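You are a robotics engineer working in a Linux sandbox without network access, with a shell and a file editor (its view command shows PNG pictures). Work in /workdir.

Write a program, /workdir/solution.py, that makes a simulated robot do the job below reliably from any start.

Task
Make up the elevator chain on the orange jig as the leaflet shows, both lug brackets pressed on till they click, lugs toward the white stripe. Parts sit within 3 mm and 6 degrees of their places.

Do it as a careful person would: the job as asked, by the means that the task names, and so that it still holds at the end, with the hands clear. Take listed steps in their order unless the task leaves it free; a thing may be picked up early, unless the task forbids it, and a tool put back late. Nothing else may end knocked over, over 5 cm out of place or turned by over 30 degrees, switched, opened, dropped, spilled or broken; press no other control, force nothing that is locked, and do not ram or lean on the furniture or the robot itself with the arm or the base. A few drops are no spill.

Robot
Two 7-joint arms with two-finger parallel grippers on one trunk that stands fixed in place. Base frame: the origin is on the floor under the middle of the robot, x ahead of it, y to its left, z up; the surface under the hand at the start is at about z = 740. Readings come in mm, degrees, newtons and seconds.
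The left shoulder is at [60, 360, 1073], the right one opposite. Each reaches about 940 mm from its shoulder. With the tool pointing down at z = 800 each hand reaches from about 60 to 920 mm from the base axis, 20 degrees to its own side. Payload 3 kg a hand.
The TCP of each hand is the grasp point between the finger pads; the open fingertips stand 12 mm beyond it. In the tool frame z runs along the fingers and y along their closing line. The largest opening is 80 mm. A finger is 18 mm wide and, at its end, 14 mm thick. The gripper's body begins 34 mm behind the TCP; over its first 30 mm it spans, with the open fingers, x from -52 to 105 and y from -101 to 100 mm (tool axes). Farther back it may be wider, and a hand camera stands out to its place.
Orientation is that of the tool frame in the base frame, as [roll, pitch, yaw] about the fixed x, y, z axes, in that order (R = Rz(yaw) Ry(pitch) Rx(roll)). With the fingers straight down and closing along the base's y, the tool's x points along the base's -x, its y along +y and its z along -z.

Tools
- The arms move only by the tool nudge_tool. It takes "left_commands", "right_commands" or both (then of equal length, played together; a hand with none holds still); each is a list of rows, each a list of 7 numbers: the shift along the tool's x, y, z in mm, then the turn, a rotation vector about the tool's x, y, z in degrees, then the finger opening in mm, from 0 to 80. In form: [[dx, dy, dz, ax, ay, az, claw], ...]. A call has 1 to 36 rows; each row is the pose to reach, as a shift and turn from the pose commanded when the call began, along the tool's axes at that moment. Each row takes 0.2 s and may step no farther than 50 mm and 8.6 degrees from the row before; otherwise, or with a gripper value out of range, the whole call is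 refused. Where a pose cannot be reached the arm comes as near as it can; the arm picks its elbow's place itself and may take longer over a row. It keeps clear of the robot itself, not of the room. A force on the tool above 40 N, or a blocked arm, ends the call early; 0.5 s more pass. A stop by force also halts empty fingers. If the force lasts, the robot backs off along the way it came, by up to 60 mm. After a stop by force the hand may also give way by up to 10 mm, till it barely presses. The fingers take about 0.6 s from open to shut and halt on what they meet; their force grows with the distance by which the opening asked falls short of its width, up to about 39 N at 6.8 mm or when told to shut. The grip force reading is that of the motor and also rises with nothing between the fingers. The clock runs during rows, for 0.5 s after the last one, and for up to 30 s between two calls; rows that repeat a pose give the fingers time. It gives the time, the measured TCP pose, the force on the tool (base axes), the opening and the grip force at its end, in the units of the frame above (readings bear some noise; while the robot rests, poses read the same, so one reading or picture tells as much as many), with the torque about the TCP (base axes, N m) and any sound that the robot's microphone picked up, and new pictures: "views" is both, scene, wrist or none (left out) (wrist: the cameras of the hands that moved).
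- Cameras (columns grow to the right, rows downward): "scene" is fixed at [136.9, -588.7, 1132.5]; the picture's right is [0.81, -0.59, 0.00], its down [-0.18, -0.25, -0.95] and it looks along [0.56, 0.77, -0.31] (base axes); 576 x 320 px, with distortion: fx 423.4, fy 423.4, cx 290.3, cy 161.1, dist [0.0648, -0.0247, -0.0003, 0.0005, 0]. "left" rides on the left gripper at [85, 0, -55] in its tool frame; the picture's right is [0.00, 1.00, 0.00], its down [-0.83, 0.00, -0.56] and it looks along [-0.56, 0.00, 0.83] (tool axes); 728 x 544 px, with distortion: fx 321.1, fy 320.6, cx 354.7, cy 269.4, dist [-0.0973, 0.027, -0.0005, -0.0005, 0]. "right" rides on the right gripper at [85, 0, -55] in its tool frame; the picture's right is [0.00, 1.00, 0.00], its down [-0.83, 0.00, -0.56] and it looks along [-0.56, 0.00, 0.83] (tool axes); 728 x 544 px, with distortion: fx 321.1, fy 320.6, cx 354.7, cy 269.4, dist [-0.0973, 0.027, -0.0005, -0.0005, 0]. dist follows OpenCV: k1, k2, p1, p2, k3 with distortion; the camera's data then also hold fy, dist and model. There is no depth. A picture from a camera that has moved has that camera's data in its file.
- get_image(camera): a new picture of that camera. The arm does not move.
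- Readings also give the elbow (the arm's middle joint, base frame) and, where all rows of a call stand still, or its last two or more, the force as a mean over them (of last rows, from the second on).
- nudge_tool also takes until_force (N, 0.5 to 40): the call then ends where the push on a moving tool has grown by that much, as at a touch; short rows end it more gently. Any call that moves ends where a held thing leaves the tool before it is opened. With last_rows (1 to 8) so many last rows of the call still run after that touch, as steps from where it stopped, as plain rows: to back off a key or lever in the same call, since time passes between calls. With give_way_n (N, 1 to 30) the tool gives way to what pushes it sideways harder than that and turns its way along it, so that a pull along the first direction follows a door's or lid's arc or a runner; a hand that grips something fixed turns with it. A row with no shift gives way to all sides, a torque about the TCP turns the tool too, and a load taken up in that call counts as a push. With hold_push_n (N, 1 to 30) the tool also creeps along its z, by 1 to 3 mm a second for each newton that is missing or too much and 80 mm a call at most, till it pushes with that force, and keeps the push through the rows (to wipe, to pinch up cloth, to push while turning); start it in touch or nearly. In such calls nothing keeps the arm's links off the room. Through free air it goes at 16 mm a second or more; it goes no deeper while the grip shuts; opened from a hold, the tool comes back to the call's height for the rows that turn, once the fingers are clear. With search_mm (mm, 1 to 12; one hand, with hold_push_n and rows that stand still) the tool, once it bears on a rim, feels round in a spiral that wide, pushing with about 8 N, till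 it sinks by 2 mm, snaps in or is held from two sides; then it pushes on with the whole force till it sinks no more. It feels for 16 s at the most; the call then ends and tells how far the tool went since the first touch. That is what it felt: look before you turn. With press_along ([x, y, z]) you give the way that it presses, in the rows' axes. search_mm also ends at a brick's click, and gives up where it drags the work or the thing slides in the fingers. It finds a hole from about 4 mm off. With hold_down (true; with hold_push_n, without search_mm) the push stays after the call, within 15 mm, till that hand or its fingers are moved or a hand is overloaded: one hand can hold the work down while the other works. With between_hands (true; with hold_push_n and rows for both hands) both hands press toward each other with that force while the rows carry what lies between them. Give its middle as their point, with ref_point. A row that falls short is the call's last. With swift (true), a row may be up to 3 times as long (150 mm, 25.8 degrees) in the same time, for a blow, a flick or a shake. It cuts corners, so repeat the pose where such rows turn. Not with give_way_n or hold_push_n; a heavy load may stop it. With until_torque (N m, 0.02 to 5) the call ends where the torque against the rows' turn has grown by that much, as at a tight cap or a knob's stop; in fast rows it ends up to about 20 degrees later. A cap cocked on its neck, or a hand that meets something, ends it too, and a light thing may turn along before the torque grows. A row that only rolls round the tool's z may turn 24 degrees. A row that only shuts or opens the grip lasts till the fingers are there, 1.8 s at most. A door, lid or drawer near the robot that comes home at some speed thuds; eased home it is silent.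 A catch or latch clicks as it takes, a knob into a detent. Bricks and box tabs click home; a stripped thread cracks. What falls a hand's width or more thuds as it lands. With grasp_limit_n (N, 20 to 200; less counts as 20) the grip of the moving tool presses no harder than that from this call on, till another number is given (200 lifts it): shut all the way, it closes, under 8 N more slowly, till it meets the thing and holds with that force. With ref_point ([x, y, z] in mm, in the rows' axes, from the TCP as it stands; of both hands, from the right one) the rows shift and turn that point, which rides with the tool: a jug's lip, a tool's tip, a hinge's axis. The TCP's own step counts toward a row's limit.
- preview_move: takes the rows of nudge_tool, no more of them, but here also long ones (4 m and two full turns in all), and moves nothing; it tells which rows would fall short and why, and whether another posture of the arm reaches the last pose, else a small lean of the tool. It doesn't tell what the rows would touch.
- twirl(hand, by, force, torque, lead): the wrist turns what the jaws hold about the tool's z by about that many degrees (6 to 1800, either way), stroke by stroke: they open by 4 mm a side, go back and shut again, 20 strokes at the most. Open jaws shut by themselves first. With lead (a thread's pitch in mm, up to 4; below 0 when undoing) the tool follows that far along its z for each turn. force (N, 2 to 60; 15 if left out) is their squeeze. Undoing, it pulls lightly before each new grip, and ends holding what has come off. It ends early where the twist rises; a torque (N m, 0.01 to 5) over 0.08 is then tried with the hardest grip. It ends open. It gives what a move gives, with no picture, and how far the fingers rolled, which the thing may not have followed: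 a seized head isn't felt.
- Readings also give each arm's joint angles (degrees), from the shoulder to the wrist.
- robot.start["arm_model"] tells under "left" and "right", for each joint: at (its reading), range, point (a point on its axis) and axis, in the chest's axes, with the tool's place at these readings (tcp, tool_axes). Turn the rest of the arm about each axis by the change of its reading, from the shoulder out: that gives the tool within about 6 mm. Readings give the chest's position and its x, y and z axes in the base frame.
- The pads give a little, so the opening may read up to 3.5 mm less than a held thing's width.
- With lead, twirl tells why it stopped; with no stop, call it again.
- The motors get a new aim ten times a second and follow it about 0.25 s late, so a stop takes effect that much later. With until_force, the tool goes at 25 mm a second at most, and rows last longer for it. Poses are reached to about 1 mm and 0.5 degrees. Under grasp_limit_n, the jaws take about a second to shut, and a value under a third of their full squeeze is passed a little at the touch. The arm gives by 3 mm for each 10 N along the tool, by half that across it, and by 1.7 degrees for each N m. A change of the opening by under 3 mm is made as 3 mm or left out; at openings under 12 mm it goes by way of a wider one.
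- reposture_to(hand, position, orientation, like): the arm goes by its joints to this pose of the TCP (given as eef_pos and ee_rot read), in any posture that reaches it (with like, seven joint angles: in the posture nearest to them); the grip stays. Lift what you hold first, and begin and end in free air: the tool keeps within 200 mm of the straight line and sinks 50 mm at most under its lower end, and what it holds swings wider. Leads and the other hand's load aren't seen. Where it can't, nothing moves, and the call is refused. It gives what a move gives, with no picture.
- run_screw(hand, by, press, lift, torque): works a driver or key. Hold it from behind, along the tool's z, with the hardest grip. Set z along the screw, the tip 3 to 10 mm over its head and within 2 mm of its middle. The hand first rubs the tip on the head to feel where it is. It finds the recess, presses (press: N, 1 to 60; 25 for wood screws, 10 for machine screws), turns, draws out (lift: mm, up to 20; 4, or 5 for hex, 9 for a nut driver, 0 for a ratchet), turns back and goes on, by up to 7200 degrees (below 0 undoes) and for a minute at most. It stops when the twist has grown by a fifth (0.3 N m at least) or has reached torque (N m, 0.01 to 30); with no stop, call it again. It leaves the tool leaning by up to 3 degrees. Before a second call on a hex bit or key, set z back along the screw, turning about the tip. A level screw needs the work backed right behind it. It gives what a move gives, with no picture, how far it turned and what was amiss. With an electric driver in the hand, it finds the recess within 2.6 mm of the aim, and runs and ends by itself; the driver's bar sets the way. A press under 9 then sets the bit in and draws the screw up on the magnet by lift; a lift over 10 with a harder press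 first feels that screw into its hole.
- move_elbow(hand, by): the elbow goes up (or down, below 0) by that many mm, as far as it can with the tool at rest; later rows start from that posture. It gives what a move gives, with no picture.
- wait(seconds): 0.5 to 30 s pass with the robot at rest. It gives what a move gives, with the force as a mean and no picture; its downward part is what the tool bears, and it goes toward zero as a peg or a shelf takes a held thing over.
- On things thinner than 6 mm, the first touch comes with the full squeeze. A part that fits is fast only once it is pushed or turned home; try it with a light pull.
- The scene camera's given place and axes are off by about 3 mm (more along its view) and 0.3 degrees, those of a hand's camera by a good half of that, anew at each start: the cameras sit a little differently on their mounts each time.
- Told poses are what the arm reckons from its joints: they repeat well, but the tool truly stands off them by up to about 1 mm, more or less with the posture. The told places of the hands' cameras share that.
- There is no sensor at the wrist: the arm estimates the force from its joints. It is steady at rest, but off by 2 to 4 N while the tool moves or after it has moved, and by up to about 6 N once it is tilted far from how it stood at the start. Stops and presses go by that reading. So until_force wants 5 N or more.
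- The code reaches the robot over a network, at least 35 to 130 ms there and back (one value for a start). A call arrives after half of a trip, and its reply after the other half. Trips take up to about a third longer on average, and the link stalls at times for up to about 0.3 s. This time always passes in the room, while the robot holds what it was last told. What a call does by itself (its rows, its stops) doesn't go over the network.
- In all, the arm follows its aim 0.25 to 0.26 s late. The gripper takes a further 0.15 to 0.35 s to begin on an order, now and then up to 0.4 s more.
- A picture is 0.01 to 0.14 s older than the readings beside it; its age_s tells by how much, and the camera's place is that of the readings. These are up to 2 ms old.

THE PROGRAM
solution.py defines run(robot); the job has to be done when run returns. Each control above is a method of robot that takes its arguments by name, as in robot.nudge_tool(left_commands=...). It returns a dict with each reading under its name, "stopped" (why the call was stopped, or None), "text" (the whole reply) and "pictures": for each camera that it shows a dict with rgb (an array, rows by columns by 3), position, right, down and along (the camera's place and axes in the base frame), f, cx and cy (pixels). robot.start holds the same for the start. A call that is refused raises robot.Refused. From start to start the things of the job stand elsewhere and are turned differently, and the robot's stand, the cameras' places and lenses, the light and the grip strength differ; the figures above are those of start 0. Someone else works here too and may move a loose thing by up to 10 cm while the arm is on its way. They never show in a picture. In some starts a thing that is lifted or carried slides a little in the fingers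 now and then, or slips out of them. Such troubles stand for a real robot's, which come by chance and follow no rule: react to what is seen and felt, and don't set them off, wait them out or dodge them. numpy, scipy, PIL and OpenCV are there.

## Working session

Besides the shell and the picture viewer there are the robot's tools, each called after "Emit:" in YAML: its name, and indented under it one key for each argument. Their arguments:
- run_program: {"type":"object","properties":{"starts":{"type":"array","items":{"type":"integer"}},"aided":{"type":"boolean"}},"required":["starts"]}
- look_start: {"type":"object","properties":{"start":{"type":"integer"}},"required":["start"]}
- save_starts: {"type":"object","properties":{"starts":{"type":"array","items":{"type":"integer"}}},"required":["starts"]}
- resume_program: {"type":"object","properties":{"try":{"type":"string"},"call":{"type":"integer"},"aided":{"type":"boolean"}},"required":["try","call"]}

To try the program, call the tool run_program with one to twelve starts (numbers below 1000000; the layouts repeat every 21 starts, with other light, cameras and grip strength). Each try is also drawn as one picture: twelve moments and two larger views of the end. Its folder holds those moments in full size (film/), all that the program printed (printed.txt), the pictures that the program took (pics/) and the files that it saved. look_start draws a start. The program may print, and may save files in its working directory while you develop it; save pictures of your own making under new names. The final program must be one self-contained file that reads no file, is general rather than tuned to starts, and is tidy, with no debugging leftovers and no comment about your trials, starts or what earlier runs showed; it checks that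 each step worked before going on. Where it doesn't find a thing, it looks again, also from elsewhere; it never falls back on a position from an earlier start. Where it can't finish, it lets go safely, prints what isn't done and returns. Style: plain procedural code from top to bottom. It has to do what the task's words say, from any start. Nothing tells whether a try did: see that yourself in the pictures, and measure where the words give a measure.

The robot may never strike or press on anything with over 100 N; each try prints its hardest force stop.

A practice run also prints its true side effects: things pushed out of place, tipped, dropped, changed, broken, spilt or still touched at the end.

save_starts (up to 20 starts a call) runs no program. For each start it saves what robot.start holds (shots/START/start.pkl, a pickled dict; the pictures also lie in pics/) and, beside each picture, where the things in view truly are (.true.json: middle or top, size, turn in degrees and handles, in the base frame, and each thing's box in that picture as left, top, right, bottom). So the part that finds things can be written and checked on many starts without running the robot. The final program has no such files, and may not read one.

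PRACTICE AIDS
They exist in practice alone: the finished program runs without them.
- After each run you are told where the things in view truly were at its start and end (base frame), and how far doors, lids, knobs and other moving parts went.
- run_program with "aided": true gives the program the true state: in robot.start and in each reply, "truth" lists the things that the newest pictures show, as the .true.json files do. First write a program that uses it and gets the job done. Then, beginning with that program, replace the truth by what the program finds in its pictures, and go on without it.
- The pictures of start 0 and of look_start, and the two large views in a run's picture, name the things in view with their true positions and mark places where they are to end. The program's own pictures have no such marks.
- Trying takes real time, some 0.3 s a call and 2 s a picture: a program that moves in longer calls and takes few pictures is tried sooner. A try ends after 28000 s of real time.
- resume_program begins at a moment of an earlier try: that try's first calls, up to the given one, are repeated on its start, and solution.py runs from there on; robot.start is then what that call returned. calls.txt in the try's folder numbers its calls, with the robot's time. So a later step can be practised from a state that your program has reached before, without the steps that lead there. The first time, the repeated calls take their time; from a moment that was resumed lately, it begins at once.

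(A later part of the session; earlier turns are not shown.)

```bash
cd /workdir; cat src/a_geom.py src/b_edge.py
```

```text
"""Make up the elevator chain on the orange jig.

Parts are found and measured by fitting their outlines to the hand cameras' pictures.
Poses are 4 x 4 matrices in the base frame; lengths are in mm and angles in degrees.
A part's own frame sits in the middle of its underside, with x along it and z up.
"""
from functools import cache

import cv2
import numpy as np
from scipy import ndimage
from scipy.spatial.transform import Rotation

# The parts' sizes.
PITCH = 63.5
HALF = PITCH / 2
PLATE_R, PLATE_T = 14.55, 4.0
PIN_R, PIN_TOP = 4.6, 37.8
BUSH_R, BUSH_BORE, BUSH_TOP = 7.45, 4.9, 26.7
ROLLER_R, ROLLER_BORE, ROLLER_TOP = 19.6, 8.0, 18.0
LUG_HALF, LUG_Y, LUG_TOP = 21.8, 12.55, 29.5
JIG_HALF, JIG_SIDE, JIG_FLOOR, JIG_TOP, PEG_TOP = 185.0, 28.2, 12.0, 15.8, 26.7
POCKET_HALF, RAIL_HALF, RAIL_Y, RAIL_TOP, STRIPE_Y, STRIPE_TOP = 47.0, 21.8, 19.45, 15.2, 23.15, 16.3
BAR_BORE, LUG_BORE, PLATE_B, PIN_B, ROLLER_B, ROLLER_BB, BUSH_B = 8.15, 5.1, 1.35, 0.0, 0.0, 0.0, 0.0
BOARD = (-360.0, 360.0, -205.0, 105.0, -14.0, 0.0)
RACK_TOP = 12.0

# The robot.
SIDE = {"left": 1, "right": -1}
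TABLE_Z, BOARD_Z = 740.0, 754.0
AREA, CELL = ((440.0, 1080.0), (-640.0, 720.0)), 2.0
TIP, FULL_STRETCH = 12.0, 719.0
X, Y, Z = np.eye(3)

state = {}


class Stuck(Exception):
    """A step can't be done."""


# ---------------------------------------------------------------- geometry

def frame(position=(0, 0, 0), turn=(0, 0, 0)):
    pose = np.eye(4)
    pose[:3, :3] = Rotation.from_rotvec(turn, degrees=True).as_matrix()
    pose[:3, 3] = position
    return pose


def inverse(pose):
    return np.linalg.inv(pose)


def carry(pose, points):
    """Points taken from the frame of a pose, or of a stack of poses, into its parent frame."""
    points = np.asarray(points, float)
    if pose.ndim == 2:
        return points @ pose[:3, :3].T + pose[:3, 3]
    return points @ pose[:, :3, :3].transpose(0, 2, 1) + pose[:, None, :3, 3]


def shifted(pose, shift):
    return frame(shift) @ pose


def turn_of(pose):
    return Rotation.from_matrix(pose[..., :3, :3]).as_rotvec(degrees=True)


def unit(vectors):
    return vectors / (np.linalg.norm(vectors, axis=-1, keepdims=True) + 1e-12)


def wrap(angle):
    return (angle + 180) % 360 - 180


def yaw_of(pose):
    return np.degrees(np.arctan2(pose[..., 1, 0], pose[..., 0, 0]))


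def tilt_of(pose):
    return np.degrees(np.arccos(np.clip(pose[..., 2, 2], -1, 1)))


def tool_pose(position, yaw=0.0, lean=0.0):
    """Fingers down; at yaw 0 the camera looks ahead, and a lean raises its gaze."""
    return frame(position, yaw * Z) @ frame(turn=(180 - lean) * Y)


# ---------------------------------------------------------------- shapes of the things
# An edge sample is a row of: the bevel's centre (3), the normals of the two faces that
# meet there (3 + 3), the bevel's radius, and whether it also shows as a crease.

def edge(corners, first, second, bevel=0.0, crease=1.0):
    corners, first, second = np.broadcast_arrays(corners, first, second)
    extra = np.tile([bevel, crease], (len(corners), 1))
    return np.hstack([corners - bevel * (first + second), first, second, extra])


def between(start, end, step=2.5):
    count = max(2, int(np.linalg.norm(np.subtract(end, start)) / step))
    return np.linspace(start, end, 2 * count + 1)[1::2]


def spokes(radius, start=0, end=360, step=1.8):
    angles = np.radians(between([start], [end], np.degrees(step / radius)))
    return np.cos(angles) * X + np.sin(angles) * Y


def ring_edges(x, radius, z, up, bevel, outward=1):
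    ways = spokes(radius)
    return edge(radius * ways + [x, 0, z], up * Z, outward * ways, bevel)


def post_edges(x, radius, bottom, top, bevel):
    """The top rim, the foot and the flanks of an upright cylinder."""
    axis = between([x, 0, bottom + 1], [x, 0, top - 1.5])
    flanks = [edge(axis + radius * (a + b), a, b, radius, 0.0) for a in (X, -X) for b in (Y, -Y)]
    foot = ring_edges(x, radius, bottom, 1, 0.0) if bottom else ring_edges(x, radius, 0, -1, bevel)
    return flanks + [ring_edges(x, radius, top, 1, bevel), foot]


def plate_edges():
    rows = []
    for z, up in ((0, -Z), (PLATE_T, Z)):
        for side in (-1, 1):
            ways = side * spokes(PLATE_R, -90, 90, 2.5)
            rows.append(edge(PLATE_R * ways + [side * HALF, 0, z], up, ways, PLATE_B))
            flank = between([-HALF, side * PLATE_R, z], [HALF, side * PLATE_R, z])
            rows.append(edge(flank, up, side * Y, PLATE_B))
    return rows


def lid_edges(box, bevel=0.0):
    """The four edges round the top of a box."""
    x0, x1, y0, y1, _, z = box
    sides = [((x0, y0), (x1, y0), -Y), ((x0, y1), (x1, y1), Y), ((x0, y0), (x0, y1), -X), ((x1, y0), (x1, y1), X)]
    return [edge(between([*a, z], [*b, z], 3.0), Z, way, bevel) for a, b, way in sides]


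def skin(shape, step):
    """Points that cover a shape's surface, with their normals."""
    rows = []
    for x0, x1, y0, y1, z0, z1 in shape["boxes"]:
        spans = [np.linspace(a, b, int((b - a) / step) + 2) for a, b in ((x0, x1), (y0, y1), (z0, z1))]
        for axis in range(3):
            for end, way in ((0, -1), (-1, 1)):
                face = [span[[end]] if k == axis else span for k, span in enumerate(spans)]
                points = np.stack(np.meshgrid(*face), -1).reshape(-1, 3)
                rows.append(np.hstack([points, np.tile(way * np.eye(3)[axis], (len(points), 1))]))
    for x, radius, z0, z1 in shape["posts"]:
        ways = spokes(radius, step=step)
        rows += [np.hstack([radius * ways + [x, 0, z], ways]) for z in np.linspace(z0, z1, int((z1 - z0) / step) + 2)]
        for r in np.arange(radius, 0.3, -step):
            ways = spokes(r, step=step)
            rows += [np.hstack([r * ways + [x, 0, z], 0 * ways + up]) for z, up in ((z0, -Z), (z1, Z))]
    rows = np.vstack(rows)
    for x, radius in shape["holes"]:
        rows = rows[np.hypot(rows[:, 0] - x, rows[:, 1]) > radius]
    return rows[:, :3], rows[:, 3:]


def make_shape(kind):
    """Boxes, upright posts and through holes that make up a thing, and its edges."""
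    boxes, posts, holes, edges = [], [], [], []
    if kind == "jig":
        inner, outer = PITCH - POCKET_HALF, PITCH + POCKET_HALF
        boxes = [(a, b, -JIG_SIDE, STRIPE_Y, 0, JIG_TOP) for a, b in ((-JIG_HALF, -outer), (-inner, inner), (outer, JIG_HALF))]
        boxes += [(x - RAIL_HALF, x + RAIL_HALF, y - 4, y + 4, 0, RAIL_TOP) for x in (-PITCH, PITCH) for y in (-RAIL_Y, RAIL_Y)]
        edges = [row for box in boxes for row in lid_edges(box) if row[0, 1] < STRIPE_Y - 1]
        boxes += [(-JIG_HALF, JIG_HALF, STRIPE_Y, JIG_SIDE, 0, STRIPE_TOP), (-JIG_HALF, JIG_HALF, -JIG_SIDE, JIG_SIDE, 0, JIG_FLOOR)]
        edges += lid_edges(boxes[-2])[:2]
        for x in (-5 * HALF, 5 * HALF):
            posts.append((x, PIN_R, JIG_TOP, PEG_TOP))
            edges += post_edges(x, PIN_R, JIG_TOP, PEG_TOP, PIN_B)
    elif kind == "roller":
        posts, holes = [(0, ROLLER_R, 0, ROLLER_TOP)], [(0, ROLLER_BORE)]
        edges = post_edges(0, ROLLER_R, 0, ROLLER_TOP, ROLLER_B)
        edges += [ring_edges(0, ROLLER_BORE, z, up, ROLLER_BB, -1) for z, up in ((0, -1), (ROLLER_TOP, 1))]
    else:
        boxes, edges = [(-HALF, HALF, -PLATE_R, PLATE_R, 0, PLATE_T)], plate_edges()
        radius, top, bore = {"pin link": (PIN_R, PIN_TOP, 0), "bush link": (BUSH_R, BUSH_TOP, BUSH_BORE),
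                             "sidebar": (0, PLATE_T, BAR_BORE), "lug bracket": (0, PLATE_T, LUG_BORE)}[kind]
        for x in (-HALF, HALF):
            posts.append((x, PLATE_R, 0, PLATE_T))
            if radius:
                posts.append((x, radius, PLATE_T, top))
                edges += post_edges(x, radius, PLATE_T, top, BUSH_B if bore else PIN_B)
            if bore:
                holes.append((x, bore))
                edges += [ring_edges(x, bore, z, up, 0.5, -1) for z, up in ((0, -1), (top, 1))]
        if kind == "lug bracket":
            boxes.append((-LUG_HALF, LUG_HALF, LUG_Y - 2, LUG_Y + 2, PLATE_T, LUG_TOP))
            edges += lid_edges(boxes[-1], 0.6)
            edges.append(edge(between([-LUG_HALF, LUG_Y - 2, PLATE_T], [LUG_HALF, LUG_Y - 2, PLATE_T]), Z, -Y))
            for a in (X, -X):
                for b in (Y, -Y):
                    corner = LUG_HALF * a + 2 * b + LUG_Y * Y
                    edges.append(edge(between(corner + 5 * Z, corner + (LUG_TOP - 2) * Z), a, b, 0.6))
    shape = {"boxes": boxes, "posts": posts, "holes": holes, "edges": np.vstack(edges)}
    shape["skin"] = skin(shape, 1.0)[0]
    shape["middle"] = Z * shape["skin"][:, 2].max() / 2
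    return shape


SHAPES = {kind: make_shape(kind) for kind in ("jig", "pin link", "bush link", "roller", "sidebar", "lug bracket")}


def finger_boxes(opening):
    """The two fingers as boxes in the tool frame."""
    steps = [(9, 0, 14, -6, TIP), (10, 9, 19, -13, -6), (11, 11, 23, -20, -13), (11, 11, 27, -34, -20)]
    return [(-w, w, *sorted((side * (opening / 2 + a), side * (opening / 2 + b))), z0, z1)
            for w, a, b, z0, z1 in steps for side in (-1, 1)]


HAND_BOXES = [(-24, 24, -102, 102, -100, -34), (-53, -24, -17, 17, -82, -42), (72, 110, -15, 15, -84, -45), (24, 72, -6, 6, -98, -66)]


def block(boxes):
    return {"boxes": boxes, "posts": [], "holes": []}


def hidden(shape, points, eye):
    """Which points the shape hides from the eye; all in the shape's own frame."""
    ways = unit(eye - points)
    ways[np.abs(ways) < 1e-9] = 1e-9

    def slab(low, high, axis):
        a, b = (low - points[:, axis]) / ways[:, axis], (high - points[:, axis]) / ways[:, axis]
        return np.minimum(a, b), np.maximum(a, b)

    def off_axis(x, along):
        return np.hypot(points[:, 0] + along * ways[:, 0] - x, points[:, 1] + along * ways[:, 1])

    def solid(enter, leave):
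        blocked = leave > enter
        for x, radius in shape["holes"]:
            blocked &= np.maximum(off_axis(x, enter), off_axis(x, leave)) > radius
        return blocked

    result = np.zeros(len(points), bool)
    for x, radius, z0, z1 in shape["posts"]:
        enter, leave = slab(z0, z1, 2)
        enter = np.maximum(enter, 0)
        nearest = ((x - points[:, 0]) * ways[:, 0] - points[:, 1] * ways[:, 1]) / (ways[:, 0] ** 2 + ways[:, 1] ** 2)
        result |= solid(enter, leave) & (off_axis(x, np.clip(nearest, enter, leave)) < radius)
    for box in shape["boxes"]:
        (a0, a1), (b0, b1), (c0, c1) = (slab(box[2 * axis], box[2 * axis + 1], axis) for axis in range(3))
        result |= solid(np.maximum(np.maximum(a0, b0), np.maximum(c0, 0)), np.minimum(np.minimum(a1, b1), c1))
    return result


# ---------------------------------------------------------------- pictures and edge fitting

def aim_view(view):
    """Set a view's camera pose from its tool pose and the hand's camera mount."""
    view["camera"] = view["tool"] @ state["mount"][view["hand"]]
    view["eye"] = view["camera"][:3, 3]
    view["to_camera"] = inverse(view["camera"])
    return view


def make_view(picture, hand, tool, opening):
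    return aim_view({"lens": picture, "hand": hand, "tool": tool, "held": [], "fingers": block(finger_boxes(opening + 3) + finger_boxes(opening)[:2]),
                     "image": cv2.GaussianBlur(np.sqrt(picture["rgb"].astype(np.float32) + 15), (0, 0), 0.7)})


def project(view, points):
    """Pixels of points, and whether they fall into the picture."""
    lens = view["lens"]
    local = carry(view["to_camera"], points)
    depth = np.maximum(local[..., 2], 1.0)
    x, y = np.clip(local[..., 0] / depth, -2, 2), np.clip(local[..., 1] / depth, -2, 2)
    k1, k2, p1, p2, k3 = lens["dist"]
    r2 = x * x + y * y
    gain = 1 + r2 * (k1 + r2 * (k2 + r2 * k3))
    u = lens["f"] * (x * gain + 2 * p1 * x * y + p2 * (r2 + 2 * x * x)) + lens["cx"]
    v = lens["fy"] * (y * gain + p1 * (r2 + 2 * y * y) + 2 * p2 * x * y) + lens["cy"]
    rows, columns = lens["rgb"].shape[:2]
    return np.stack([u, v], -1), (local[..., 2] > 20) & (u > 4) & (u < columns - 5) & (v > 4) & (v < rows - 32)


def sample(image, pixels, method=cv2.INTER_LINEAR):
    pixels = pixels.astype(np.float32)
    return cv2.remap(image, pixels[..., 0], pixels[..., 1], method, borderMode=cv2.BORDER_REPLICATE)


def unhidden(view, points, others):
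    """Which points are hidden neither by the fingers nor by the other things."""
    free = np.ones(len(points), bool)
    for shape, pose in [(view["fingers"], view["tool"])] + [(SHAPES[o["kind"]], o["pose"]) for o in [*others, *view["held"]]]:
        back = inverse(pose)
        free &= ~hidden(shape, carry(back, points), carry(back, view["eye"]))
    return free


def outline(view, kind, pose, others=()):
    """The points of a thing's edges that a view shows, and the edges' directions there."""
    shape = SHAPES[kind]
    rows = shape["edges"]
    centre, first, second, bevel, crease = rows[:, :3], rows[:, 3:6], rows[:, 6:9], rows[:, 9:10], rows[:, 10]
    eye = carry(inverse(pose), view["eye"])
    sight = eye - centre
    a, b = (first * sight).sum(1, keepdims=True), (second * sight).sum(1, keepdims=True)
    contour = a * b < 0
    outward = unit(np.where(contour, abs(b) * first + abs(a) * second, first + second))
    keep = np.flatnonzero(contour[:, 0] | ((a[:, 0] > 0) & (crease > 0)))
    points, outward = (centre + bevel * outward)[keep], outward[keep]
    probes = points + 0.75 * outward
    shown = ~hidden(shape, probes, eye) & project(view, carry(pose, points))[1]
    shown &= unhidden(view, carry(pose, probes), others)
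    return carry(pose, points[shown]), np.cross(first, second)[keep][shown] @ pose[:3, :3].T


def match_edges(view, points, tangents, reach, slide=0):
    """For each edge point, the offset in pixels to the picture's edge, that edge's weight, and the
    offset's gradient with respect to the point. The outline may first slide as a whole to its best fit."""
    across = unit(np.cross(tangents, view["eye"] - points))
    pixels, ahead, aside = project(view, np.stack([points, points + 0.1 * tangents, points + 0.1 * across]))[0]
    along = unit(ahead - pixels)
    normal = np.stack([-along[:, 1], along[:, 0]], -1)
    gradient = across * 10 * ((aside - pixels) * normal).sum(1, keepdims=True)
    steps = np.arange(-reach - slide - 1, reach + slide + 1.01, 0.5)
    comb = pixels[:, None] + normal[:, None] * steps[:, None]
    profile = sum(sample(view["image"], comb + k * along[:, None], cv2.INTER_CUBIC) for k in (-1, 0, 1)) / 3
    slope = np.linalg.norm(profile[:, 2:] - profile[:, :-2], axis=2)
    before, at, after, steps = slope[:, :-2], slope[:, 1:-1], slope[:, 2:], steps[2:-2]
    shifts = np.mgrid[-slide:slide + 1, -slide:slide + 1].reshape(2, -1)
    expected = normal @ shifts[:, np.hypot(*shifts) <= slide]
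    support = np.sqrt(np.take_along_axis(at, np.round(2 * (expected - steps[0])).astype(int), 1))
    expected = expected[:, [support.sum(0).argmax()]]
    merit = np.where((at >= before) & (at >= after), np.sqrt(at), 0) * np.exp(-((steps - expected) / reach) ** 2)
    best = np.arange(len(points)), merit.argmax(1)
    before, at, after = before[best], at[best], after[best]
    offset = steps[best[1]] + 0.25 * np.clip((before - after) / np.minimum(before - 2 * at + after, -1e-9), -1, 1)
    return offset, (merit[best] > 0) * at ** 2 / (at ** 2 + 0.25 ** 2), gradient


def motion_columns(gradient, points, pose):
    """How edge offsets change with a shift and a turn of the points in the axes of a pose."""
    return np.hstack([gradient @ pose[:3, :3], np.radians(np.cross(points - pose[:3, 3], gradient) @ pose[:3, :3])])


def robust_solve(columns, offsets, weights, scale, stiffness, strain):
    """The least squares step that shrugs off outliers, with springs toward the first guess."""
    step = np.zeros(columns.shape[1])
    for _ in range(4):
        trust = 0.5 * weights / (1 + ((offsets - columns @ step) / scale) ** 2)
        step = np.linalg.solve((columns.T * trust) @ columns + np.diag(stiffness), columns.T @ (trust * offsets) - stiffness * strain)
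    return step


def fit(kind, guess, views, spread, others=(), slide=0, reaches=(5, 4, 3, 2, 2)):
    """Refine a pose; spread is how far off the guess may be, along and about the thing's own axes.
    Gives the pose, the share of its outline that the pictures bear out, and the outline's length."""
    middle = frame(SHAPES[kind]["middle"])
    start = pose = guess @ middle
    quality = count = 0
    for reach in reaches:
        found = []
        for view in views:
            points, tangents = outline(view, kind, pose @ inverse(middle), others)
            if len(points) > 10:
                offsets, weights, gradient = match_edges(view, points, tangents, reach, 0 if count else slide)
                found.append((motion_columns(gradient, points, pose), offsets, weights))
        if not found:
            return guess, 0.0, 0
        columns, offsets, weights = (np.concatenate(part) for part in zip(*found))
        moved = inverse(start) @ pose
        step = robust_solve(columns, offsets, weights, 0.35 * reach, 1 / np.square(spread), np.r_[moved[:3, 3], turn_of(moved)])
        pose = pose @ frame(step[:3], step[3:])
        quality, count = np.mean(weights * np.exp(-(offsets - columns @ step) ** 2 / 1.2)), len(offsets)
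    return pose @ inverse(middle), quality, count
```

```bash
cd /workdir; cat src/e_job.py
```

```text
# ---------------------------------------------------------------- looking round
# The leaflet's steps: each kind of part, its places along the jig in half pitches,
# the height of its underside there, and the height of what it has to get over.

STEPS = {"pin link": ((-2, 2), 12.0, 16.0), "bush link": ((-4, 0, 4), 16.0, 51.0), "roller": ((-5, -3, -1, 1, 3, 5), 20.0, 51.0),
         "sidebar": ((-4, 0, 4), 39.0, 51.0), "lug bracket": ((-2, 2), 43.0, 51.0)}


def sweep(robot, number):
    """Pictures of the whole work place from above; each number gives other viewpoints."""
    views = []
    for hand, ys in (("left", (480, 360, 240, 120, 0)), ("right", (-40, -160, -280, -400))):
        take_turn(robot, hand)
        for k, y in enumerate(ys):
            x = 720 + (-55, 55, 0)[(k + number) % (2 if number < 2 else 3)]
            views.append(look(robot, hand, tool_pose([x, y + 40 * (number % 3 == 1), 940], -90 * SIDE[hand], -15), 80))
    return views


def find_jig(robot):
    """Find the jig and set up the cameras on it. Gives the pictures of the work place."""
    views = []
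    for number in range(3):
        views += sweep(robot, number)
        jig = spot_jig(views)
        if jig is None:
            continue
        near = []
        for hand in ("right", "left"):
            take_turn(robot, hand)
            side = SIDE[hand]
            for yaw, lean, shift in ((-90, 0, 0), (-45, -15, 35), (0, 20, 0), (90, 0, 0)):
                near.append(look(robot, hand, tool_pose(jig[:3, 3] + [-shift, side * (150 + shift), 90], side * yaw, lean), 80))
        state["jig"], quality = calibrate(views + near, jig)
        log("jig", show(state["jig"]), quality)  #D
        if quality > 0.6:
            return views
    raise Stuck("the jig was not found")


def survey(robot, views=()):
    """Find all the parts that are not yet on the jig, looking from elsewhere while any is missing."""
    wanted = {kind: len(open_seats(kind)) for kind in STEPS}
    views = list(views)
    for number in range(3):
        if number or not views:
            views += sweep(robot, number)
        state["loose"] = find_parts(views[-18:], wanted, state["placed"])
        log("survey", [(p["kind"][:3], *p["pose"][:3, 3].round().astype(int).tolist(), round(tilt_of(p["pose"])), round(p["quality"], 2)) for p in state["loose"]])  #D
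        if sum(part["quality"] > 0.52 for part in state["loose"]) == sum(wanted.values()):
            break
    return views


def look_twice(robot, hand, pose, claw=None):
    """Two pictures from either side of a pose, fewer if the hand loses its load on the way."""
    views = []
    for side in (-1, 1):
        if not load_lost(hand):
            views.append(look(robot, hand, pose @ frame(26 * side * Y), claw))
    return views


def measure(part, views):
    """Bring a part's pose up to date. Tells whether it is there."""
    others = [other for other in state["loose"] + state["placed"]
              if other is not part and np.linalg.norm(other["pose"][:3, 3] - part["pose"][:3, 3]) < 130]
    pose, quality, count = fit(part["kind"], part["pose"], views, (3, 3, 3, 6, 6, 6), others, slide=12)
    log("measure", part["kind"], show(pose), "moved", pose[:3, 3] - part["pose"][:3, 3], round(quality, 2), count, truth_of(part["kind"], pose))  #D
    if quality < 0.4 or count < 50:
        return False
    if part["kind"] == "roller":
        pose = pose @ frame(turn=-turn_of(inverse(part["pose"]) @ pose)[2] * Z)
    part["pose"] = levelled(part["kind"], pose, views, others)
    return True


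# ---------------------------------------------------------------- handling one part

def load_lost(hand):
    """Whether the fingers have shut on nothing since they took a part."""
    if state["held"] and state["reply"][hand + "_opening"] < 0.5 * state["width"]:
        log("LOST", state["held"][0]["kind"], measured(hand)[:3, 3], state["reply"][hand + "_opening"])  #D
        return True
    return False


def pick(robot, part, plan):
    """Take a part as planned. Tells whether the hand has it."""
    hand = plan["hand"]
    take_turn(robot, hand)
    planned = part["pose"]
    if not measure(part, look_twice(robot, hand, planned @ plan["grip"] @ frame(-50 * Z), 80)):
        return False
    tool = part["pose"] @ plan["grip"]
    travel(robot, hand, tool, plan["opening"], gap=6)
    settle(robot, hand, shifted(tool, (state["aim"][hand][2, 3] - tool[2, 3]) * Z))
    move(robot, hand, tool, step=5.0, until_force=8)
    log("down", (inverse(tool) @ measured(hand))[:3, 3], "stretch", stretch(hand, tool))  #D
    if np.linalg.norm((measured(hand) - tool)[:3, 3]) < 2.5:
        grip_to(robot, hand, 0)
        state["width"] = state["reply"][hand + "_opening"]
        log("grip", state["width"], state["reply"][hand + "_finger_force"], state["reply"][hand + "_ft_force"])  #D
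        if max(plan["width"] - 4.0, 2.0) < state["width"] < plan["width"] + 2.5:
            state["held"] = part, inverse(measured(hand)) @ part["pose"]
            return True
        grip_to(robot, hand, plan["opening"])
    state["missed"].append(tool)
    return False


def measure_in_hand(hand, views):
    """Bring the held part's pose in the hand up to date. Tells whether the pictures show it."""
    if load_lost(hand):
        return False
    part, inside = state["held"]
    own = [aim_view(dict(view, tool=np.eye(4))) for view in views]
    pose, quality, count = fit(part["kind"], inside, own, (2, 2, 2, 5, 5, 5), slide=10)
    log("in hand", (inverse(inside) @ pose)[:3, 3], turn_of(inverse(inside) @ pose), round(quality, 2), count)  #D
    if quality < 0.35:
        return False
    state["held"] = part, pose
    for view in views:
        view["held"] = [{"kind": part["kind"], "pose": view["tool"] @ pose}]
    return True


def exact_seat(kind, seat, views):
    """The pose in which the part goes into its pocket or onto its pins or bushes, as the pictures show those."""
    jig = {"kind": "jig", "pose": state["jig"]}
    below = {"bush link": "pin link", "roller": "bush link", "sidebar": "bush link", "lug bracket": "pin link"}.get(kind)
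    posts = [(part, x) for part in state["placed"] if part["kind"] == below for x in (-HALF, HALF)]
    posts += [(jig, x * HALF) for x in {"pin link": (-3, -1, 1, 3), "bush link": (-5, 5)}.get(kind, ())]
    seen, fitted = [], {}
    for hole in carry(seat, [[0, 0, 0]] if kind == "roller" else [-HALF * X, HALF * X]):
        part, x = min(posts, key=lambda post: np.linalg.norm((carry(post[0]["pose"], post[1] * X) - hole)[:2]))
        if id(part) not in fitted:
            others = [other for other in state["placed"] if other is not part]
            pose, quality, count = fit(part["kind"], part["pose"], views, (1, 1, 0.2, 0.1, 0.1, 1), others, slide=5, reaches=(3, 3, 2, 2))
            log("bearer", part["kind"], pose[:3, 3] - part["pose"][:3, 3], round(wrap(yaw_of(pose) - yaw_of(part["pose"])), 2), round(quality, 2), count)  #D
            fitted[id(part)] = pose if quality > 0.35 else part["pose"]
        seen.append(carry(fitted[id(part)], x * X))
    along = seen[-1] - seen[0] if len(seen) > 1 else seat[:3, 0]
    return frame([*np.mean(seen, 0)[:2], seat[2, 3]], np.degrees(np.arctan2(along[1], along[0])) * Z)


def lower(robot, hand, tool, force=7):
    """Go straight down to a little below a pose, till something is touched. Gives the height left."""
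    move(robot, hand, shifted(tool, -1.5 * Z), step=4.0, until_force=force)
    return measured(hand)[2, 3] - tool[2, 3]


def push(robot, hand, force, rows, **options):
    """Press straight down for a while."""
    down = (measured(hand)[:3, :3].T @ -Z).tolist()
    still = [[0, 0, 0, 0, 0, 0, state["claw"][hand]]] * rows
    note(robot.nudge_tool(**{hand + "_commands": still}, hold_push_n=force, press_along=down, **options))
    state["aim"][hand] = measured(hand)
    log("push", force, options, measured(hand)[:3, 3], state["reply"][hand + "_ft_force"], state["reply"].get(hand + "_mean force"))  #D


def let_go(robot, hand):
    grip_to(robot, hand, min(state["width"] + 10, 80))
    state["held"] = None


def put_on_jig(robot, part, plan):
    """Bring the held part onto its seat and let go there. Tells whether it got there."""
    hand, kind, seat = plan["hand"], part["kind"], plan["goal"]
    over = state["jig"][2, 3] + STEPS[kind][2] - seat[2, 3]
    near_enough = 5.0 if kind == "lug bracket" else 2.0
    for _ in range(3):
        views = look_twice(robot, hand, shifted(seat, (over + 20) * Z) @ inverse(state["held"][1]))
        if not measure_in_hand(hand, views):
            return False
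        goal = exact_seat(kind, seat, views)
        tool = goal @ inverse(state["held"][1])
        travel(robot, hand, shifted(tool, (over + 2.5) * Z), gap=4)
        settle(robot, hand, shifted(tool, (over + 2.5) * Z))
        left = lower(robot, hand, tool)
        log("lowered", kind, round(left, 2), measured(hand)[:3, 3] - tool[:3, 3], state["reply"][hand + "_ft_force"], "stretch", stretch(hand, tool))  #D
        if left > near_enough and not load_lost(hand):
            push(robot, hand, 8, 5, search_mm=3)
            left = lower(robot, hand, shifted(tool, (measured(hand) - tool)[:3, 3] * [1, 1, 0]))
            log("left", left)  #D
        if load_lost(hand):
            return False
        if left < near_enough:
            if kind == "lug bracket":
                push(robot, hand, 30, 18)
                log("left", measured(hand)[2, 3] - tool[2, 3], "clicks", state["clicks"])  #D
            part["pose"] = goal
            let_go(robot, hand)
            return True
    return False


def put_on_board(robot, part, plan):
    """Lay the held part down on the board. Tells whether it got there."""
    hand = plan["hand"]
    if not measure_in_hand(hand, [look(robot, hand, shifted(plan["release"], 25 * Z) @ inverse(state["held"][1]))]):
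        return False
    tool = plan["release"] @ inverse(state["held"][1])
    travel(robot, hand, tool, gap=6)
    left = lower(robot, hand, tool)
    log("board", left)  #D
    if load_lost(hand):
        return False
    part["pose"] = plan["goal"]
    let_go(robot, hand)
    return left < 4


def give_up_load(robot, hand):
    """Lay whatever the hand still holds on a free piece of the board."""
    if not load_lost(hand):
        part, inside = state["held"]
        tools = np.array([pose @ inverse(inside) for spot in free_spots(part) for pose in like_poses(part["kind"], spot)] or [state["aim"][hand]])
        tool = tools[(np.minimum(posture_cost(hand, tools), 99) + np.minimum(room_cost(margin_maps(part), tools, hand_points(hand)[-50:]), 99)).argmin()]
        travel(robot, hand, tool)
        lower(robot, hand, tool)
    let_go(robot, hand)


def press_home(robot, part):
    """Press on a lug bracket's plate with shut fingers."""
    for x in (0, -11, 11):
        tools = np.array([part["pose"] @ tool_pose([x, -3, PLATE_T + 9 * abs(np.sin(np.radians(lean)))], turn, lean) @ frame(-TIP * Z)
                          for turn in (90, 270) for lean in range(-25, 26, 5)])
        hand = min(SIDE, key=lambda hand: posture_cost(hand, tools).min())
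        tool = tools[posture_cost(hand, tools).argmin()]
        take_turn(robot, hand)
        travel(robot, hand, tool, 0)
        left = lower(robot, hand, tool)
        push(robot, hand, 30, 18)
        log("pressed", x, left, measured(hand)[2, 3] - tool[2, 3], "clicks", state["clicks"])  #D


def is_seated(robot, hand, part):
    """Look at a part that was just put on the jig."""
    seat = part["pose"]
    there = measure(part, [look(robot, hand, state["aim"][hand] @ frame(-40 * Z), 80)])
    off = abs(spine(part["kind"], part["pose"]) - spine(part["kind"], seat)).max()
    log("seated?", there, off)  #D
    if there and off < 2.8 and tilt_of(part["pose"]) < 7:
        part["pose"] = seat
        return True
    return False


def carry_out(robot, part, plan):
    """Move a part as planned. Tells whether all went so that the parts' places are still known."""
    hand = plan["hand"]
    log("PLAN", part["kind"], show(part["pose"]), "->", plan["goal"][:3, 3], *[plan[k] for k in ("hand", "lean", "width", "opening", "cost", "seated")])  #D
    if not pick(robot, part, plan):
        return False
    if not (put_on_jig if plan["seated"] else put_on_board)(robot, part, plan):
        if state["held"]:
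            give_up_load(robot, hand)
        return False
    if plan["seated"]:
        if not is_seated(robot, hand, part):
            return False
        state["loose"] = [other for other in state["loose"] if other is not part]
        state["placed"].append(part)
        if part["kind"] == "lug bracket":
            press_home(robot, part)
    checkpoint()  #D
    return True


# ---------------------------------------------------------------- the job

def open_seats(kind):
    places, height, _ = STEPS[kind]
    seats = [state["jig"] @ frame([place * HALF, 0, height]) for place in places]
    return [seat for seat in seats if all(np.linalg.norm((part["pose"] - seat)[:3, 3]) > 10 for part in state["placed"] if part["kind"] == kind)]


def pairs_of(kind):
    """The loose parts of a kind, each with an open seat, in their order along the jig."""
    parts = [part for part in state["loose"] if part["kind"] == kind]
    return list(zip(sorted(parts, key=lambda part: part["pose"][:3, 3] @ state["jig"][:3, 0]), open_seats(kind)))


def fetch_early(robot):
    """Bring to the front of the board the parts that the chain would put out of reach."""
    chain = []
    for kind in STEPS:
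        for part, seat in pairs_of(kind):
            if shut_in(part, chain):
                plan = plan_to_board(part, seat, chain)
                if plan["cost"] < np.inf and not carry_out(robot, part, plan):
                    return False
            chain.append({"kind": kind, "pose": seat})
    return True


def next_move(kind):
    for part, seat in pairs_of(kind):
        plan = plan_for(part, seat)
        if plan["cost"] < np.inf:
            return part, plan
        log("no plan", kind, show(part["pose"]))  #D
    return None


def assemble(robot):
    map_ground(survey(robot, find_jig(robot)))
    checkpoint()  #D
    for _ in range(3):
        if fetch_early(robot):
            break
        survey(robot)
    for kind in STEPS:
        setbacks = 0
        while open_seats(kind):
            chosen = next_move(kind)
            if chosen and carry_out(robot, *chosen):
                continue
            setbacks += 1
            if setbacks > 2:
                raise Stuck(f"a {kind} could not be " + ("put in its place" if chosen else "found or reached"))
            survey(robot)


def run(robot):
    begin(robot)
    try:
        assemble(robot)
        print("The chain is made up.")
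    except (Stuck, robot.Refused) as trouble:
        print("Not done:", trouble)
    for hand in SIDE:
        park(robot, hand)
```

```bash
cd /workdir; cat src/c0_calib.py src/c1_find.py src/d_move.py dev/rec.py build.sh
```

```text
# ---------------------------------------------------------------- the jig and the camera mounts

def ground_grid(z):
    return np.stack(np.meshgrid(np.arange(*AREA[0], CELL), np.arange(*AREA[1], CELL), [z], indexing="ij"), -1)[:, :, 0]


def mosaic(views, grid):
    """The logarithms of the colours that the views show at the points of a grid."""
    total, seen = np.zeros(grid.shape), np.full(grid.shape, 1e-9)
    for view in views:
        pixels, inside = project(view, grid)
        inside &= unhidden(view, grid.reshape(-1, 3), ()).reshape(inside.shape)
        weight = (inside * unit(view["eye"] - grid)[..., 2] ** 8)[..., None]
        total += weight * np.log(sample(view["lens"]["rgb"], pixels) + 8.0)
        seen += weight
    return total / seen


def largest_patch(mask):
    labels = ndimage.label(mask)[0]
    return mask & (labels == np.bincount(labels[mask], minlength=1).argmax())


def spot_jig(views):
    """The jig's rough pose from the reddest patch in the pictures, its y toward the white stripe."""
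    grid = ground_grid(BOARD_Z + JIG_TOP)
    colours = mosaic(views, grid)
    redness = ndimage.median_filter(colours[..., 0] - colours[..., 1], 3)
    patch = largest_patch(ndimage.binary_opening(redness > np.mean(np.percentile(redness, [90, 99])), iterations=2))
    centre, size, yaw = cv2.minAreaRect(grid[patch][:, :2].astype(np.float32))
    if abs(max(size) - 2 * JIG_HALF) > 30 or min(size) > 2 * JIG_SIDE + 15:
        return None
    poses = [frame([*centre, BOARD_Z], (yaw + 90 * (size[0] < size[1]) + flip) * Z) for flip in (0, 180)]
    stripe = between([-150, JIG_SIDE, 0], [150, JIG_SIDE, 0])
    cells = [np.round((carry(pose, stripe)[:, :2] - grid[0, 0, :2]) / CELL).astype(int).T for pose in poses]
    return poses[np.argmax([np.mean(colours[..., 2][tuple(cell)]) for cell in cells])] @ frame(2.5 * Y)


def calibrate(views, jig):
    """Fit the jig's pose and both camera mounts to pictures of the jig. Gives the pose and the fit's quality."""
    hands = list(SIDE)
    stiffness = 1 / np.square(np.r_[10, 10, 0.1, 0.02, 0.02, 2, [3, 3, 3, 0.3, 0.3, 0.3] * 2, [0.2, 0.2, 0.2, 0.03, 0.03, 0.03] * len(views)])
    total = np.zeros(len(stiffness))
    for reach, slide in ((4, 16), (3, 6), (3, 0), (2, 0), (2, 0)):
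        found = []
        for number, view in enumerate(views):
            points, tangents = outline(aim_view(view), "jig", jig)
            if len(points) > 150:
                offsets, weights, gradient = match_edges(view, points, tangents, reach, slide)
                columns = np.zeros((len(points), len(total)))
                columns[:, :6] = motion_columns(gradient, points, jig)
                for first in (6 + 6 * hands.index(view["hand"]), 18 + 6 * number):
                    columns[:, first:first + 6] = -motion_columns(gradient, points, view["camera"])
                found.append((columns, offsets, weights))
        columns, offsets, weights = (np.concatenate(part) for part in zip(*found))
        step = robust_solve(columns, offsets, weights, 0.35 * reach, stiffness, total)
        total[:18] += step[:18]
        jig = jig @ frame(step[:3], step[3:6])
        for hand, change in zip(hands, step[6:18].reshape(2, 6)):
            state["mount"][hand] = state["mount"][hand] @ frame(change[:3], change[3:])
    for view in views:
        aim_view(view)
    return jig, np.mean(weights * np.exp(-(offsets - columns @ step) ** 2 / 1.2))


# ---------------------------------------------------------------- finding the loose parts

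LEVELS = np.arange(TABLE_Z + 3, TABLE_Z + 60, 4.0)


def edge_volume(views):
    """For each of eight directions, each level and each ground cell, how clear an edge the views show there."""
    grid = ground_grid(BOARD_Z)
    volume, seen = np.zeros((8, len(LEVELS), *grid.shape[:2]), np.float32), np.full(grid.shape[:2], 0.03, np.float32)
    for view in views:
        steep = unit(view["eye"] - grid)[..., 2] * project(view, grid)[1]
        for window in ndimage.find_objects((steep > 0.7).astype(int)):
            patch = grid[window]
            free = unhidden(view, patch.reshape(-1, 3), ()).reshape(patch.shape[:2]) & (steep[window] > 0)
            weight = (ndimage.binary_erosion(free, iterations=3) * steep[window] ** 6).astype(np.float32)
            seen[window] += weight
            image = cv2.GaussianBlur(view["image"], (0, 0), 0.8)
            for level, z in enumerate(LEVELS):
                flat = sample(image, project(view, patch + (z - BOARD_Z) * Z)[0])
                dx, dy = (cv2.Sobel(flat, cv2.CV_32F, k, 1 - k) / 8 for k in (0, 1))
                even, odd = (dy * dy - dx * dx) @ np.ones(3, np.float32), (-2 * dx * dy) @ np.ones(3, np.float32)
                strength = np.hypot(even, odd) + 0.3 ** 2
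                for way in range(8):
                    turn = np.float32(way * np.pi / 4)
                    clear = np.maximum(even * np.cos(turn) + odd * np.sin(turn), 0) / strength
                    volume[way, level][window] += weight * clear ** 3
    return volume / seen


def resting_poses(kind, places, yaw):
    """Poses of a part that lies on the board, leans on its edge, lies beside it or is racked."""
    local = carry(inverse(state["jig"]), places)[:, :2]
    beyond = (local - np.clip(local, BOARD[0:4:2], BOARD[1:4:2])) @ state["jig"][:3, :2].T
    gap, outward, spin = np.linalg.norm(beyond, axis=1), unit(beyond), frame(turn=yaw * Z)
    extent = ROLLER_R if kind == "roller" else PLATE_R + HALF * abs(outward @ spin[:3, 0])
    tilt = np.zeros(len(places))
    for _ in range(4):
        tilt = np.arctan2(BOARD_Z - TABLE_Z, gap + extent * np.cos(tilt)) * (gap > 0) * (gap < extent)
    poses = np.tile(spin, (len(places), 1, 1))
    leaning = tilt > 0
    poses[leaning, :3, :3] = Rotation.from_rotvec((np.cross(Z, outward) * tilt[:, None])[leaning]).as_matrix() @ spin[:3, :3]
    poses[:, :2, 3] = places[:, :2]
    poses[:, 2, 3] = np.where(gap > 0, TABLE_Z + extent * np.sin(tilt), BOARD_Z)
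    return np.concatenate([poses, shifted(poses[gap == 0], RACK_TOP * Z)]).astype(np.float32)


def scan(kind, volume, places):
    """The poses of a part whose upper rims fit the edge volume best, at each place, and their scores."""
    shape = SHAPES[kind]
    rows = shape["edges"][shape["edges"][:, 5] > 0.9]
    rows = rows[~hidden(shape, rows[:, :3] + 1.5 * (rows[:, 3:6] + rows[:, 6:9]), 1e4 * Z)]
    telling = np.cumsum(np.where(abs(rows[:, 6]) > 0.01, 1.0, 0.2))
    rows = rows[np.searchsorted(telling, np.linspace(0.1, telling[-1] - 0.1, 48))]
    points = np.c_[rows[:, :3] + rows[:, 9:10] * rows[:, 6:9], np.ones(len(rows))].astype(np.float32)
    directions = np.degrees(np.arctan2(rows[:, 7], rows[:, 6])) + 90
    to_cells = np.array([[0, 0, 0.25, 0.5 - LEVELS[0] / 4], [1 / CELL, 0, 0, 0.5 - AREA[0][0] / CELL],
                         [0, 1 / CELL, 0, 0.5 - AREA[1][0] / CELL]], np.float32)
    best = scores = None
    for yaw in np.arange(0, {"roller": 1, "lug bracket": 360}.get(kind, 180), 7.5):
        poses = resting_poses(kind, places, yaw)
        cells = ((to_cells @ poses).transpose(1, 0, 2).reshape(-1, 4) @ points.T).astype(np.int32).reshape(3, len(poses), -1)
        ways = np.round((directions + yaw) / 22.5).astype(np.int32) % 8
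        score = volume.take(((ways * len(LEVELS) + np.minimum(cells[0], len(LEVELS) - 1)) * volume.shape[2] + cells[1]) * volume.shape[3] + cells[2]).mean(1)
        if best is None:
            best, scores = poses, score
        best[score > scores], scores = poses[score > scores], np.maximum(score, scores)
    return best.astype(float), scores


def spine(kind, pose):
    return carry(pose, np.linspace(-HALF * X, HALF * X, 5) * (kind != "roller") + 2 * Z)


def crowding(kind, poses, part):
    """Which of the poses would take up the room of a part."""
    near = np.linalg.norm(poses[:, :2, 3] - part["pose"][:2, 3], axis=1) < 100
    gaps = spine(kind, poses[near])[:, :, None, :2] - spine(part["kind"], part["pose"])[:, :2]
    near[near] = np.linalg.norm(gaps, axis=3).min((1, 2)) < 23
    return near


def levelled(kind, pose, views, others):
    """The pose of a part fitted anew as lying level, if it lies on the table, the board or a rack."""
    for level in (TABLE_Z, BOARD_Z, BOARD_Z + RACK_TOP):
        if tilt_of(pose) < 4.5 and abs(pose[2, 3] - level) < 1.6:
            return fit(kind, frame([*pose[:2, 3], level], yaw_of(pose) * Z), views, (2, 2, 1e-3, 1e-3, 1e-3, 2), others, reaches=(3, 2))[0]
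    return pose


def find_parts(views, wanted, placed):
    """Look through the views for the wanted numbers of loose parts."""
    volume = edge_volume(views)
    grid = ground_grid(BOARD_Z)
    local = carry(inverse(state["jig"]), grid.reshape(-1, 3)).reshape(grid.shape)[..., :2]
    busy = ndimage.uniform_filter(volume[:, 3:7].max((0, 1)), 21) > 0.08
    busy &= (abs(local - np.clip(local, BOARD[0:4:2], BOARD[1:4:2])) < [130, 65]).all(-1)
    busy &= (abs(local) > [JIG_HALF, JIG_SIDE]).any(-1) & (np.indices(busy.shape).sum(0) % 2 == 0)
    scans = {kind: scan(kind, volume, grid[busy]) for kind in wanted}
    found = []
    for _ in range(45):
        poses, scores = max(scans.values(), key=lambda pair: pair[1].max())
        site, top = poses[scores.argmax(), :3, 3], scores.max()
        near = [view for view in views if unit(view["eye"] - site)[2] > 0.65]
        trials = []
        for kind, (poses, scores) in scans.items():
            here = np.linalg.norm(poses[:, :2, 3] - site[:2], axis=1) < 9
            if scores[here].max() > 0.6 * top:
                for flip in (0, 180) if kind == "lug bracket" else (0,):
                    guess = poses[(scores * here).argmax()] @ frame(turn=flip * Z)
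                    pose, quality, count = fit(kind, guess, near, (4, 4, 4, 10, 10, 6), placed, slide=4)
                    trials.append({"kind": kind, "pose": pose, "quality": quality * min(count / 150, 1)})
                scores[here] = 0
        trials.sort(key=lambda trial: -trial["quality"])
        state.setdefault("cands", []).append(trials)  #D
        if trials and trials[0]["quality"] > 0.48:
            found.append(dict(trials[0], pose=levelled(trials[0]["kind"], trials[0]["pose"], near, placed)))
            for kind, (poses, scores) in scans.items():
                scores[crowding(kind, poses, trials[0])] = 0
        sure = [part["kind"] for part in found if part["quality"] > 0.56]
        if all(sure.count(kind) >= number for kind, number in wanted.items()):
            break
    found.sort(key=lambda part: -part["quality"])
    return [part for kind, number in wanted.items() for part in [p for p in found if p["kind"] == kind][:number]]


# ---------------------------------------------------------------- moving the arms

def note(reply):
    state["reply"] = reply
    state["clicks"] += reply["text"].count("click")
    odd_text(reply)  #D
    return reply


def measured(hand):
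    pose = frame(state["reply"][hand + "_eef_pos"])
    pose[:3, :3] = Rotation.from_euler("xyz", state["reply"][hand + "_ee_rot"], degrees=True).as_matrix()
    return pose


def way(hand, start, end, step):
    """Poses along the straight line from one tool pose to another."""
    (lean0, yaw0, _), (lean1, yaw1, _) = swing_and_twist(hand, start), swing_and_twist(hand, end)
    shift = end[:3, 3] - start[:3, 3]
    count = int(max(np.linalg.norm(shift) / step, (np.linalg.norm(lean1 - lean0) + abs(yaw1 - yaw0)) / 8)) + 1
    return [frame(start[:3, 3] + k * shift, lean0 + k * (lean1 - lean0)) @ tool_pose([0, 0, 0], yaw0 + k * (yaw1 - yaw0))
            for k in np.arange(1, count + 1) / count]


def follow(robot, hand, poses, claw=None, **options):
    """Play poses as rows. Tells whether the hand went all the way."""
    if claw is not None:
        state["claw"][hand] = float(claw)
    for first in range(0, len(poses), 36):
        batch = poses[first:first + 36]
        steps = inverse(state["aim"][hand]) @ np.array(batch)
        rows = [[*step[:3, 3].tolist(), *turn_of(step).tolist(), state["claw"][hand]] for step in steps]
        reply = note(robot.nudge_tool(**{hand + "_commands": rows}, **options))
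        miss = inverse(batch[-1]) @ measured(hand)
        if reply["stopped"] or "out of reach" in reply["text"]:
            log("stop", hand, str(reply["stopped"]).replace("the force on the tool changed by as much as was asked; the commanded pose now lies on the row's line, as far along as the tool got", "touch"), "out of reach" in reply["text"], miss[:3, 3], reply[hand + "_ft_force"])  #D
            state["aim"][hand] = measured(hand)
            return False
        # The joints stick a little, so only half of what is missed counts as a lasting error.
        state["aim"][hand] = batch[-1] @ frame(miss[:3, 3] / 2, turn_of(miss) / 2)
    return True


def move(robot, hand, pose, claw=None, step=35.0, **options):
    return follow(robot, hand, way(hand, state["aim"][hand], pose, step), claw, **options)


def settle(robot, hand, pose):
    """Bring the hand to a nearby pose, once more if it missed."""
    for _ in range(2):
        move(robot, hand, pose, step=12.0)
        miss = inverse(pose) @ measured(hand)
        if np.linalg.norm(miss[:3, 3]) < 0.5 and np.linalg.norm(turn_of(miss)) < 0.4:
            break


def grip_to(robot, hand, opening):
    follow(robot, hand, [state["aim"][hand]], opening)


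def hand_points(hand):
    """Points on the hand and on what it holds, in the tool frame."""
    points = [BODY, finger_points(round(state["reply"][hand + "_opening"]))]
    if state["held"]:
        part, inside = state["held"]
        points.append(carry(inside, SHAPES[part["kind"]]["skin"][::12]))
    return np.vstack(points)


def drawn_in(hand, pose, spare, radius=900.0):
    """The pose moved toward the shoulder till it is within a radius and the arm has some reach to spare."""
    outward = (pose[:3, 3] - [60, 360 * SIDE[hand], 0]) * [1, 1, 0]
    pose = shifted(pose, -unit(outward) * max(np.linalg.norm(outward) - radius, 0))
    for _ in range(40):
        if stretch(hand, pose) > FULL_STRETCH - spare:
            pose = shifted(pose, -3 * unit(outward))
    return pose


def travel(robot, hand, target, claw=None, gap=10.0):
    """Go over the top of everything to a pose, or to the lowest free place above it."""
    stops = [state["aim"][hand], target]
    if np.linalg.norm(turn_of(inverse(stops[0]) @ target)) > 15:
        stops[1:1] = [drawn_in(hand, stop, 25, 760) for stop in stops]
    heights, points = widen(terrain(state["held"] and state["held"][0]), 7), hand_points(hand)
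    if claw is not None:
        points = np.vstack([points, finger_points(round(claw))])
    path = np.array([stops[0]] + [pose for a, b in zip(stops, stops[1:]) for pose in way(hand, a, b, 8.0)])
    floors = path[:, 2, 3] + gap - headroom(heights, path, points)
    level = floors.max()
    if np.linalg.norm((target - stops[0])[:2, 3]) > 70:
        level = max(level, (path[:, 2, 3] - carry(path, points)[..., 2].min(1)).max() + BOARD_Z + PIN_TOP + 6)
    high = [shifted(stop, max(level - stop[2, 3], 0) * Z) for stop in stops]
    end = shifted(target, max(floors[-1] - target[2, 3], 0) * Z)
    rise = way(hand, stops[0], high[0], 15.0)
    onward = [pose for a, b in zip(high, high[1:]) for pose in way(hand, a, b, 30.0)] + way(hand, high[-1], end, 20.0) + [end]
    if claw is not None and claw != state["claw"][hand]:
        return follow(robot, hand, rise) and follow(robot, hand, onward, claw)
    return follow(robot, hand, rise + onward)


def park(robot, hand):
    rest = tool_pose([480, 430 * SIDE[hand], 1000])
    if np.linalg.norm(state["aim"][hand][:3, 3] - rest[:3, 3]) > 20:
        travel(robot, hand, rest, 80, gap=25)


def take_turn(robot, hand):
    """Put the other hand out of this one's way."""
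    park(robot, "left" if hand == "right" else "right")


def look(robot, hand, pose, claw=None):
    """Take a picture from a pose, or from the nearest one that is free and in reach."""
    if not travel(robot, hand, drawn_in(hand, pose, 8), claw):
        note(robot.wait(seconds=0.5))
    picture = robot.get_image(camera=hand)["pictures"][hand]
    return make_view(picture, hand, measured(hand), state["reply"][hand + "_opening"])


def begin(robot):
    ground = np.full([int(b - a) for a, b in AREA], BOARD_Z + 60, np.float32)
    state.update(aim={}, claw={}, mount={}, held=None, loose=[], placed=[], ground=ground, clicks=0, missed=[], reply=robot.start)
    for hand in SIDE:
        picture = robot.start["pictures"][hand]
        camera = frame(picture["position"])
        camera[:3, :3] = Rotation.from_matrix(np.transpose([picture["right"], picture["down"], picture["along"]])).as_matrix()
        state["aim"][hand], state["claw"][hand] = measured(hand), 80.0
        state["mount"][hand] = inverse(measured(hand)) @ camera



# ---- dev recorder
import pickle, time
np.set_printoptions(suppress=True, precision=2, linewidth=250, legacy='1.25')
_n=[0,0]; _t0=time.time(); _log=open('log.txt','w')
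def show(T): return f"{T[:3,3]} y{yaw_of(T):.1f} t{tilt_of(T):.1f}"
def log(*a):
    print(f"{state['reply'].get('clock',0):.0f}", *[round(float(x),2) if isinstance(x,(float,np.floating)) else x for x in a], file=_log, flush=True)
_KIND={'chain roller':'roller','inner sidebar':'sidebar'}
def truth_of(kind,pose):
    T=[t for t in (state.get('truth') or []) if _KIND.get(t['name'],t['name'])==kind]
    if not T: return ''
    c=carry(pose,SHAPES[kind]['middle']); t=min(T,key=lambda t:np.linalg.norm(c-t['centre'])); return f"TRUTH {t['centre']} y{t['yaw']} t{t['tilt']} d{c-t['centre']}"
_look=look
class _Spy:
    def __init__(s,r): s.r=r
    def __getattr__(s,k): return getattr(s.r,k)
    def get_image(s,**k):
        a=s.r.get_image(**k); state['truth']=a.get('truth'); return a
def odd_text(r):
    L=[l for l in r['text'].split('\n') if l.strip() and not l.startswith(('left_','right_','clock','chest')) and 'as much as was asked' not in l]
    if L: log('TEXT',' // '.join(L)[:400])
def look(robot, hand, *a):
    v=_look(_Spy(robot),hand,*a)
    pickle.dump(dict(lens={k:x for k,x in v['lens'].items() if k!='rgb'},png=cv2.imencode('.png',v['lens']['rgb'],[cv2.IMWRITE_PNG_COMPRESSION,1])[1].tobytes(),hand=hand,tool=v['tool'],opening=state['reply'][hand+'_opening'],mount=state['mount'][hand].copy(),truth=state['truth'],clock=state['reply']['clock'],
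      loose=state['loose'],placed=state['placed'],held=state['held'],jig=state.get('jig')),open(f'v{_n[0]:03d}.pkl','wb'))
    log('view',_n[0]); _n[0]+=1
    return v
def checkpoint():
    pickle.dump({k:x for k,x in state.items() if k not in('reply','cands','ground','truth')},open(f'c{_n[1]:02d}.pkl','wb'))
    if not _n[1]: np.savez_compressed('ground.npz',g=state['ground'])
    log('CHECKPOINT',_n[1],'real',round(time.time()-_t0)); _n[1]+=1
#!/bin/bash
cd /workdir
if [ "$1" = final ]; then cat src/[a-z]*.py | grep -v '  #D$' > solution.py; else cat src/[a-z]*.py dev/rec.py $1 > solution.py; fi
python3 -c "import ast;ast.parse(open('solution.py').read())" && wc -l solution.py
```

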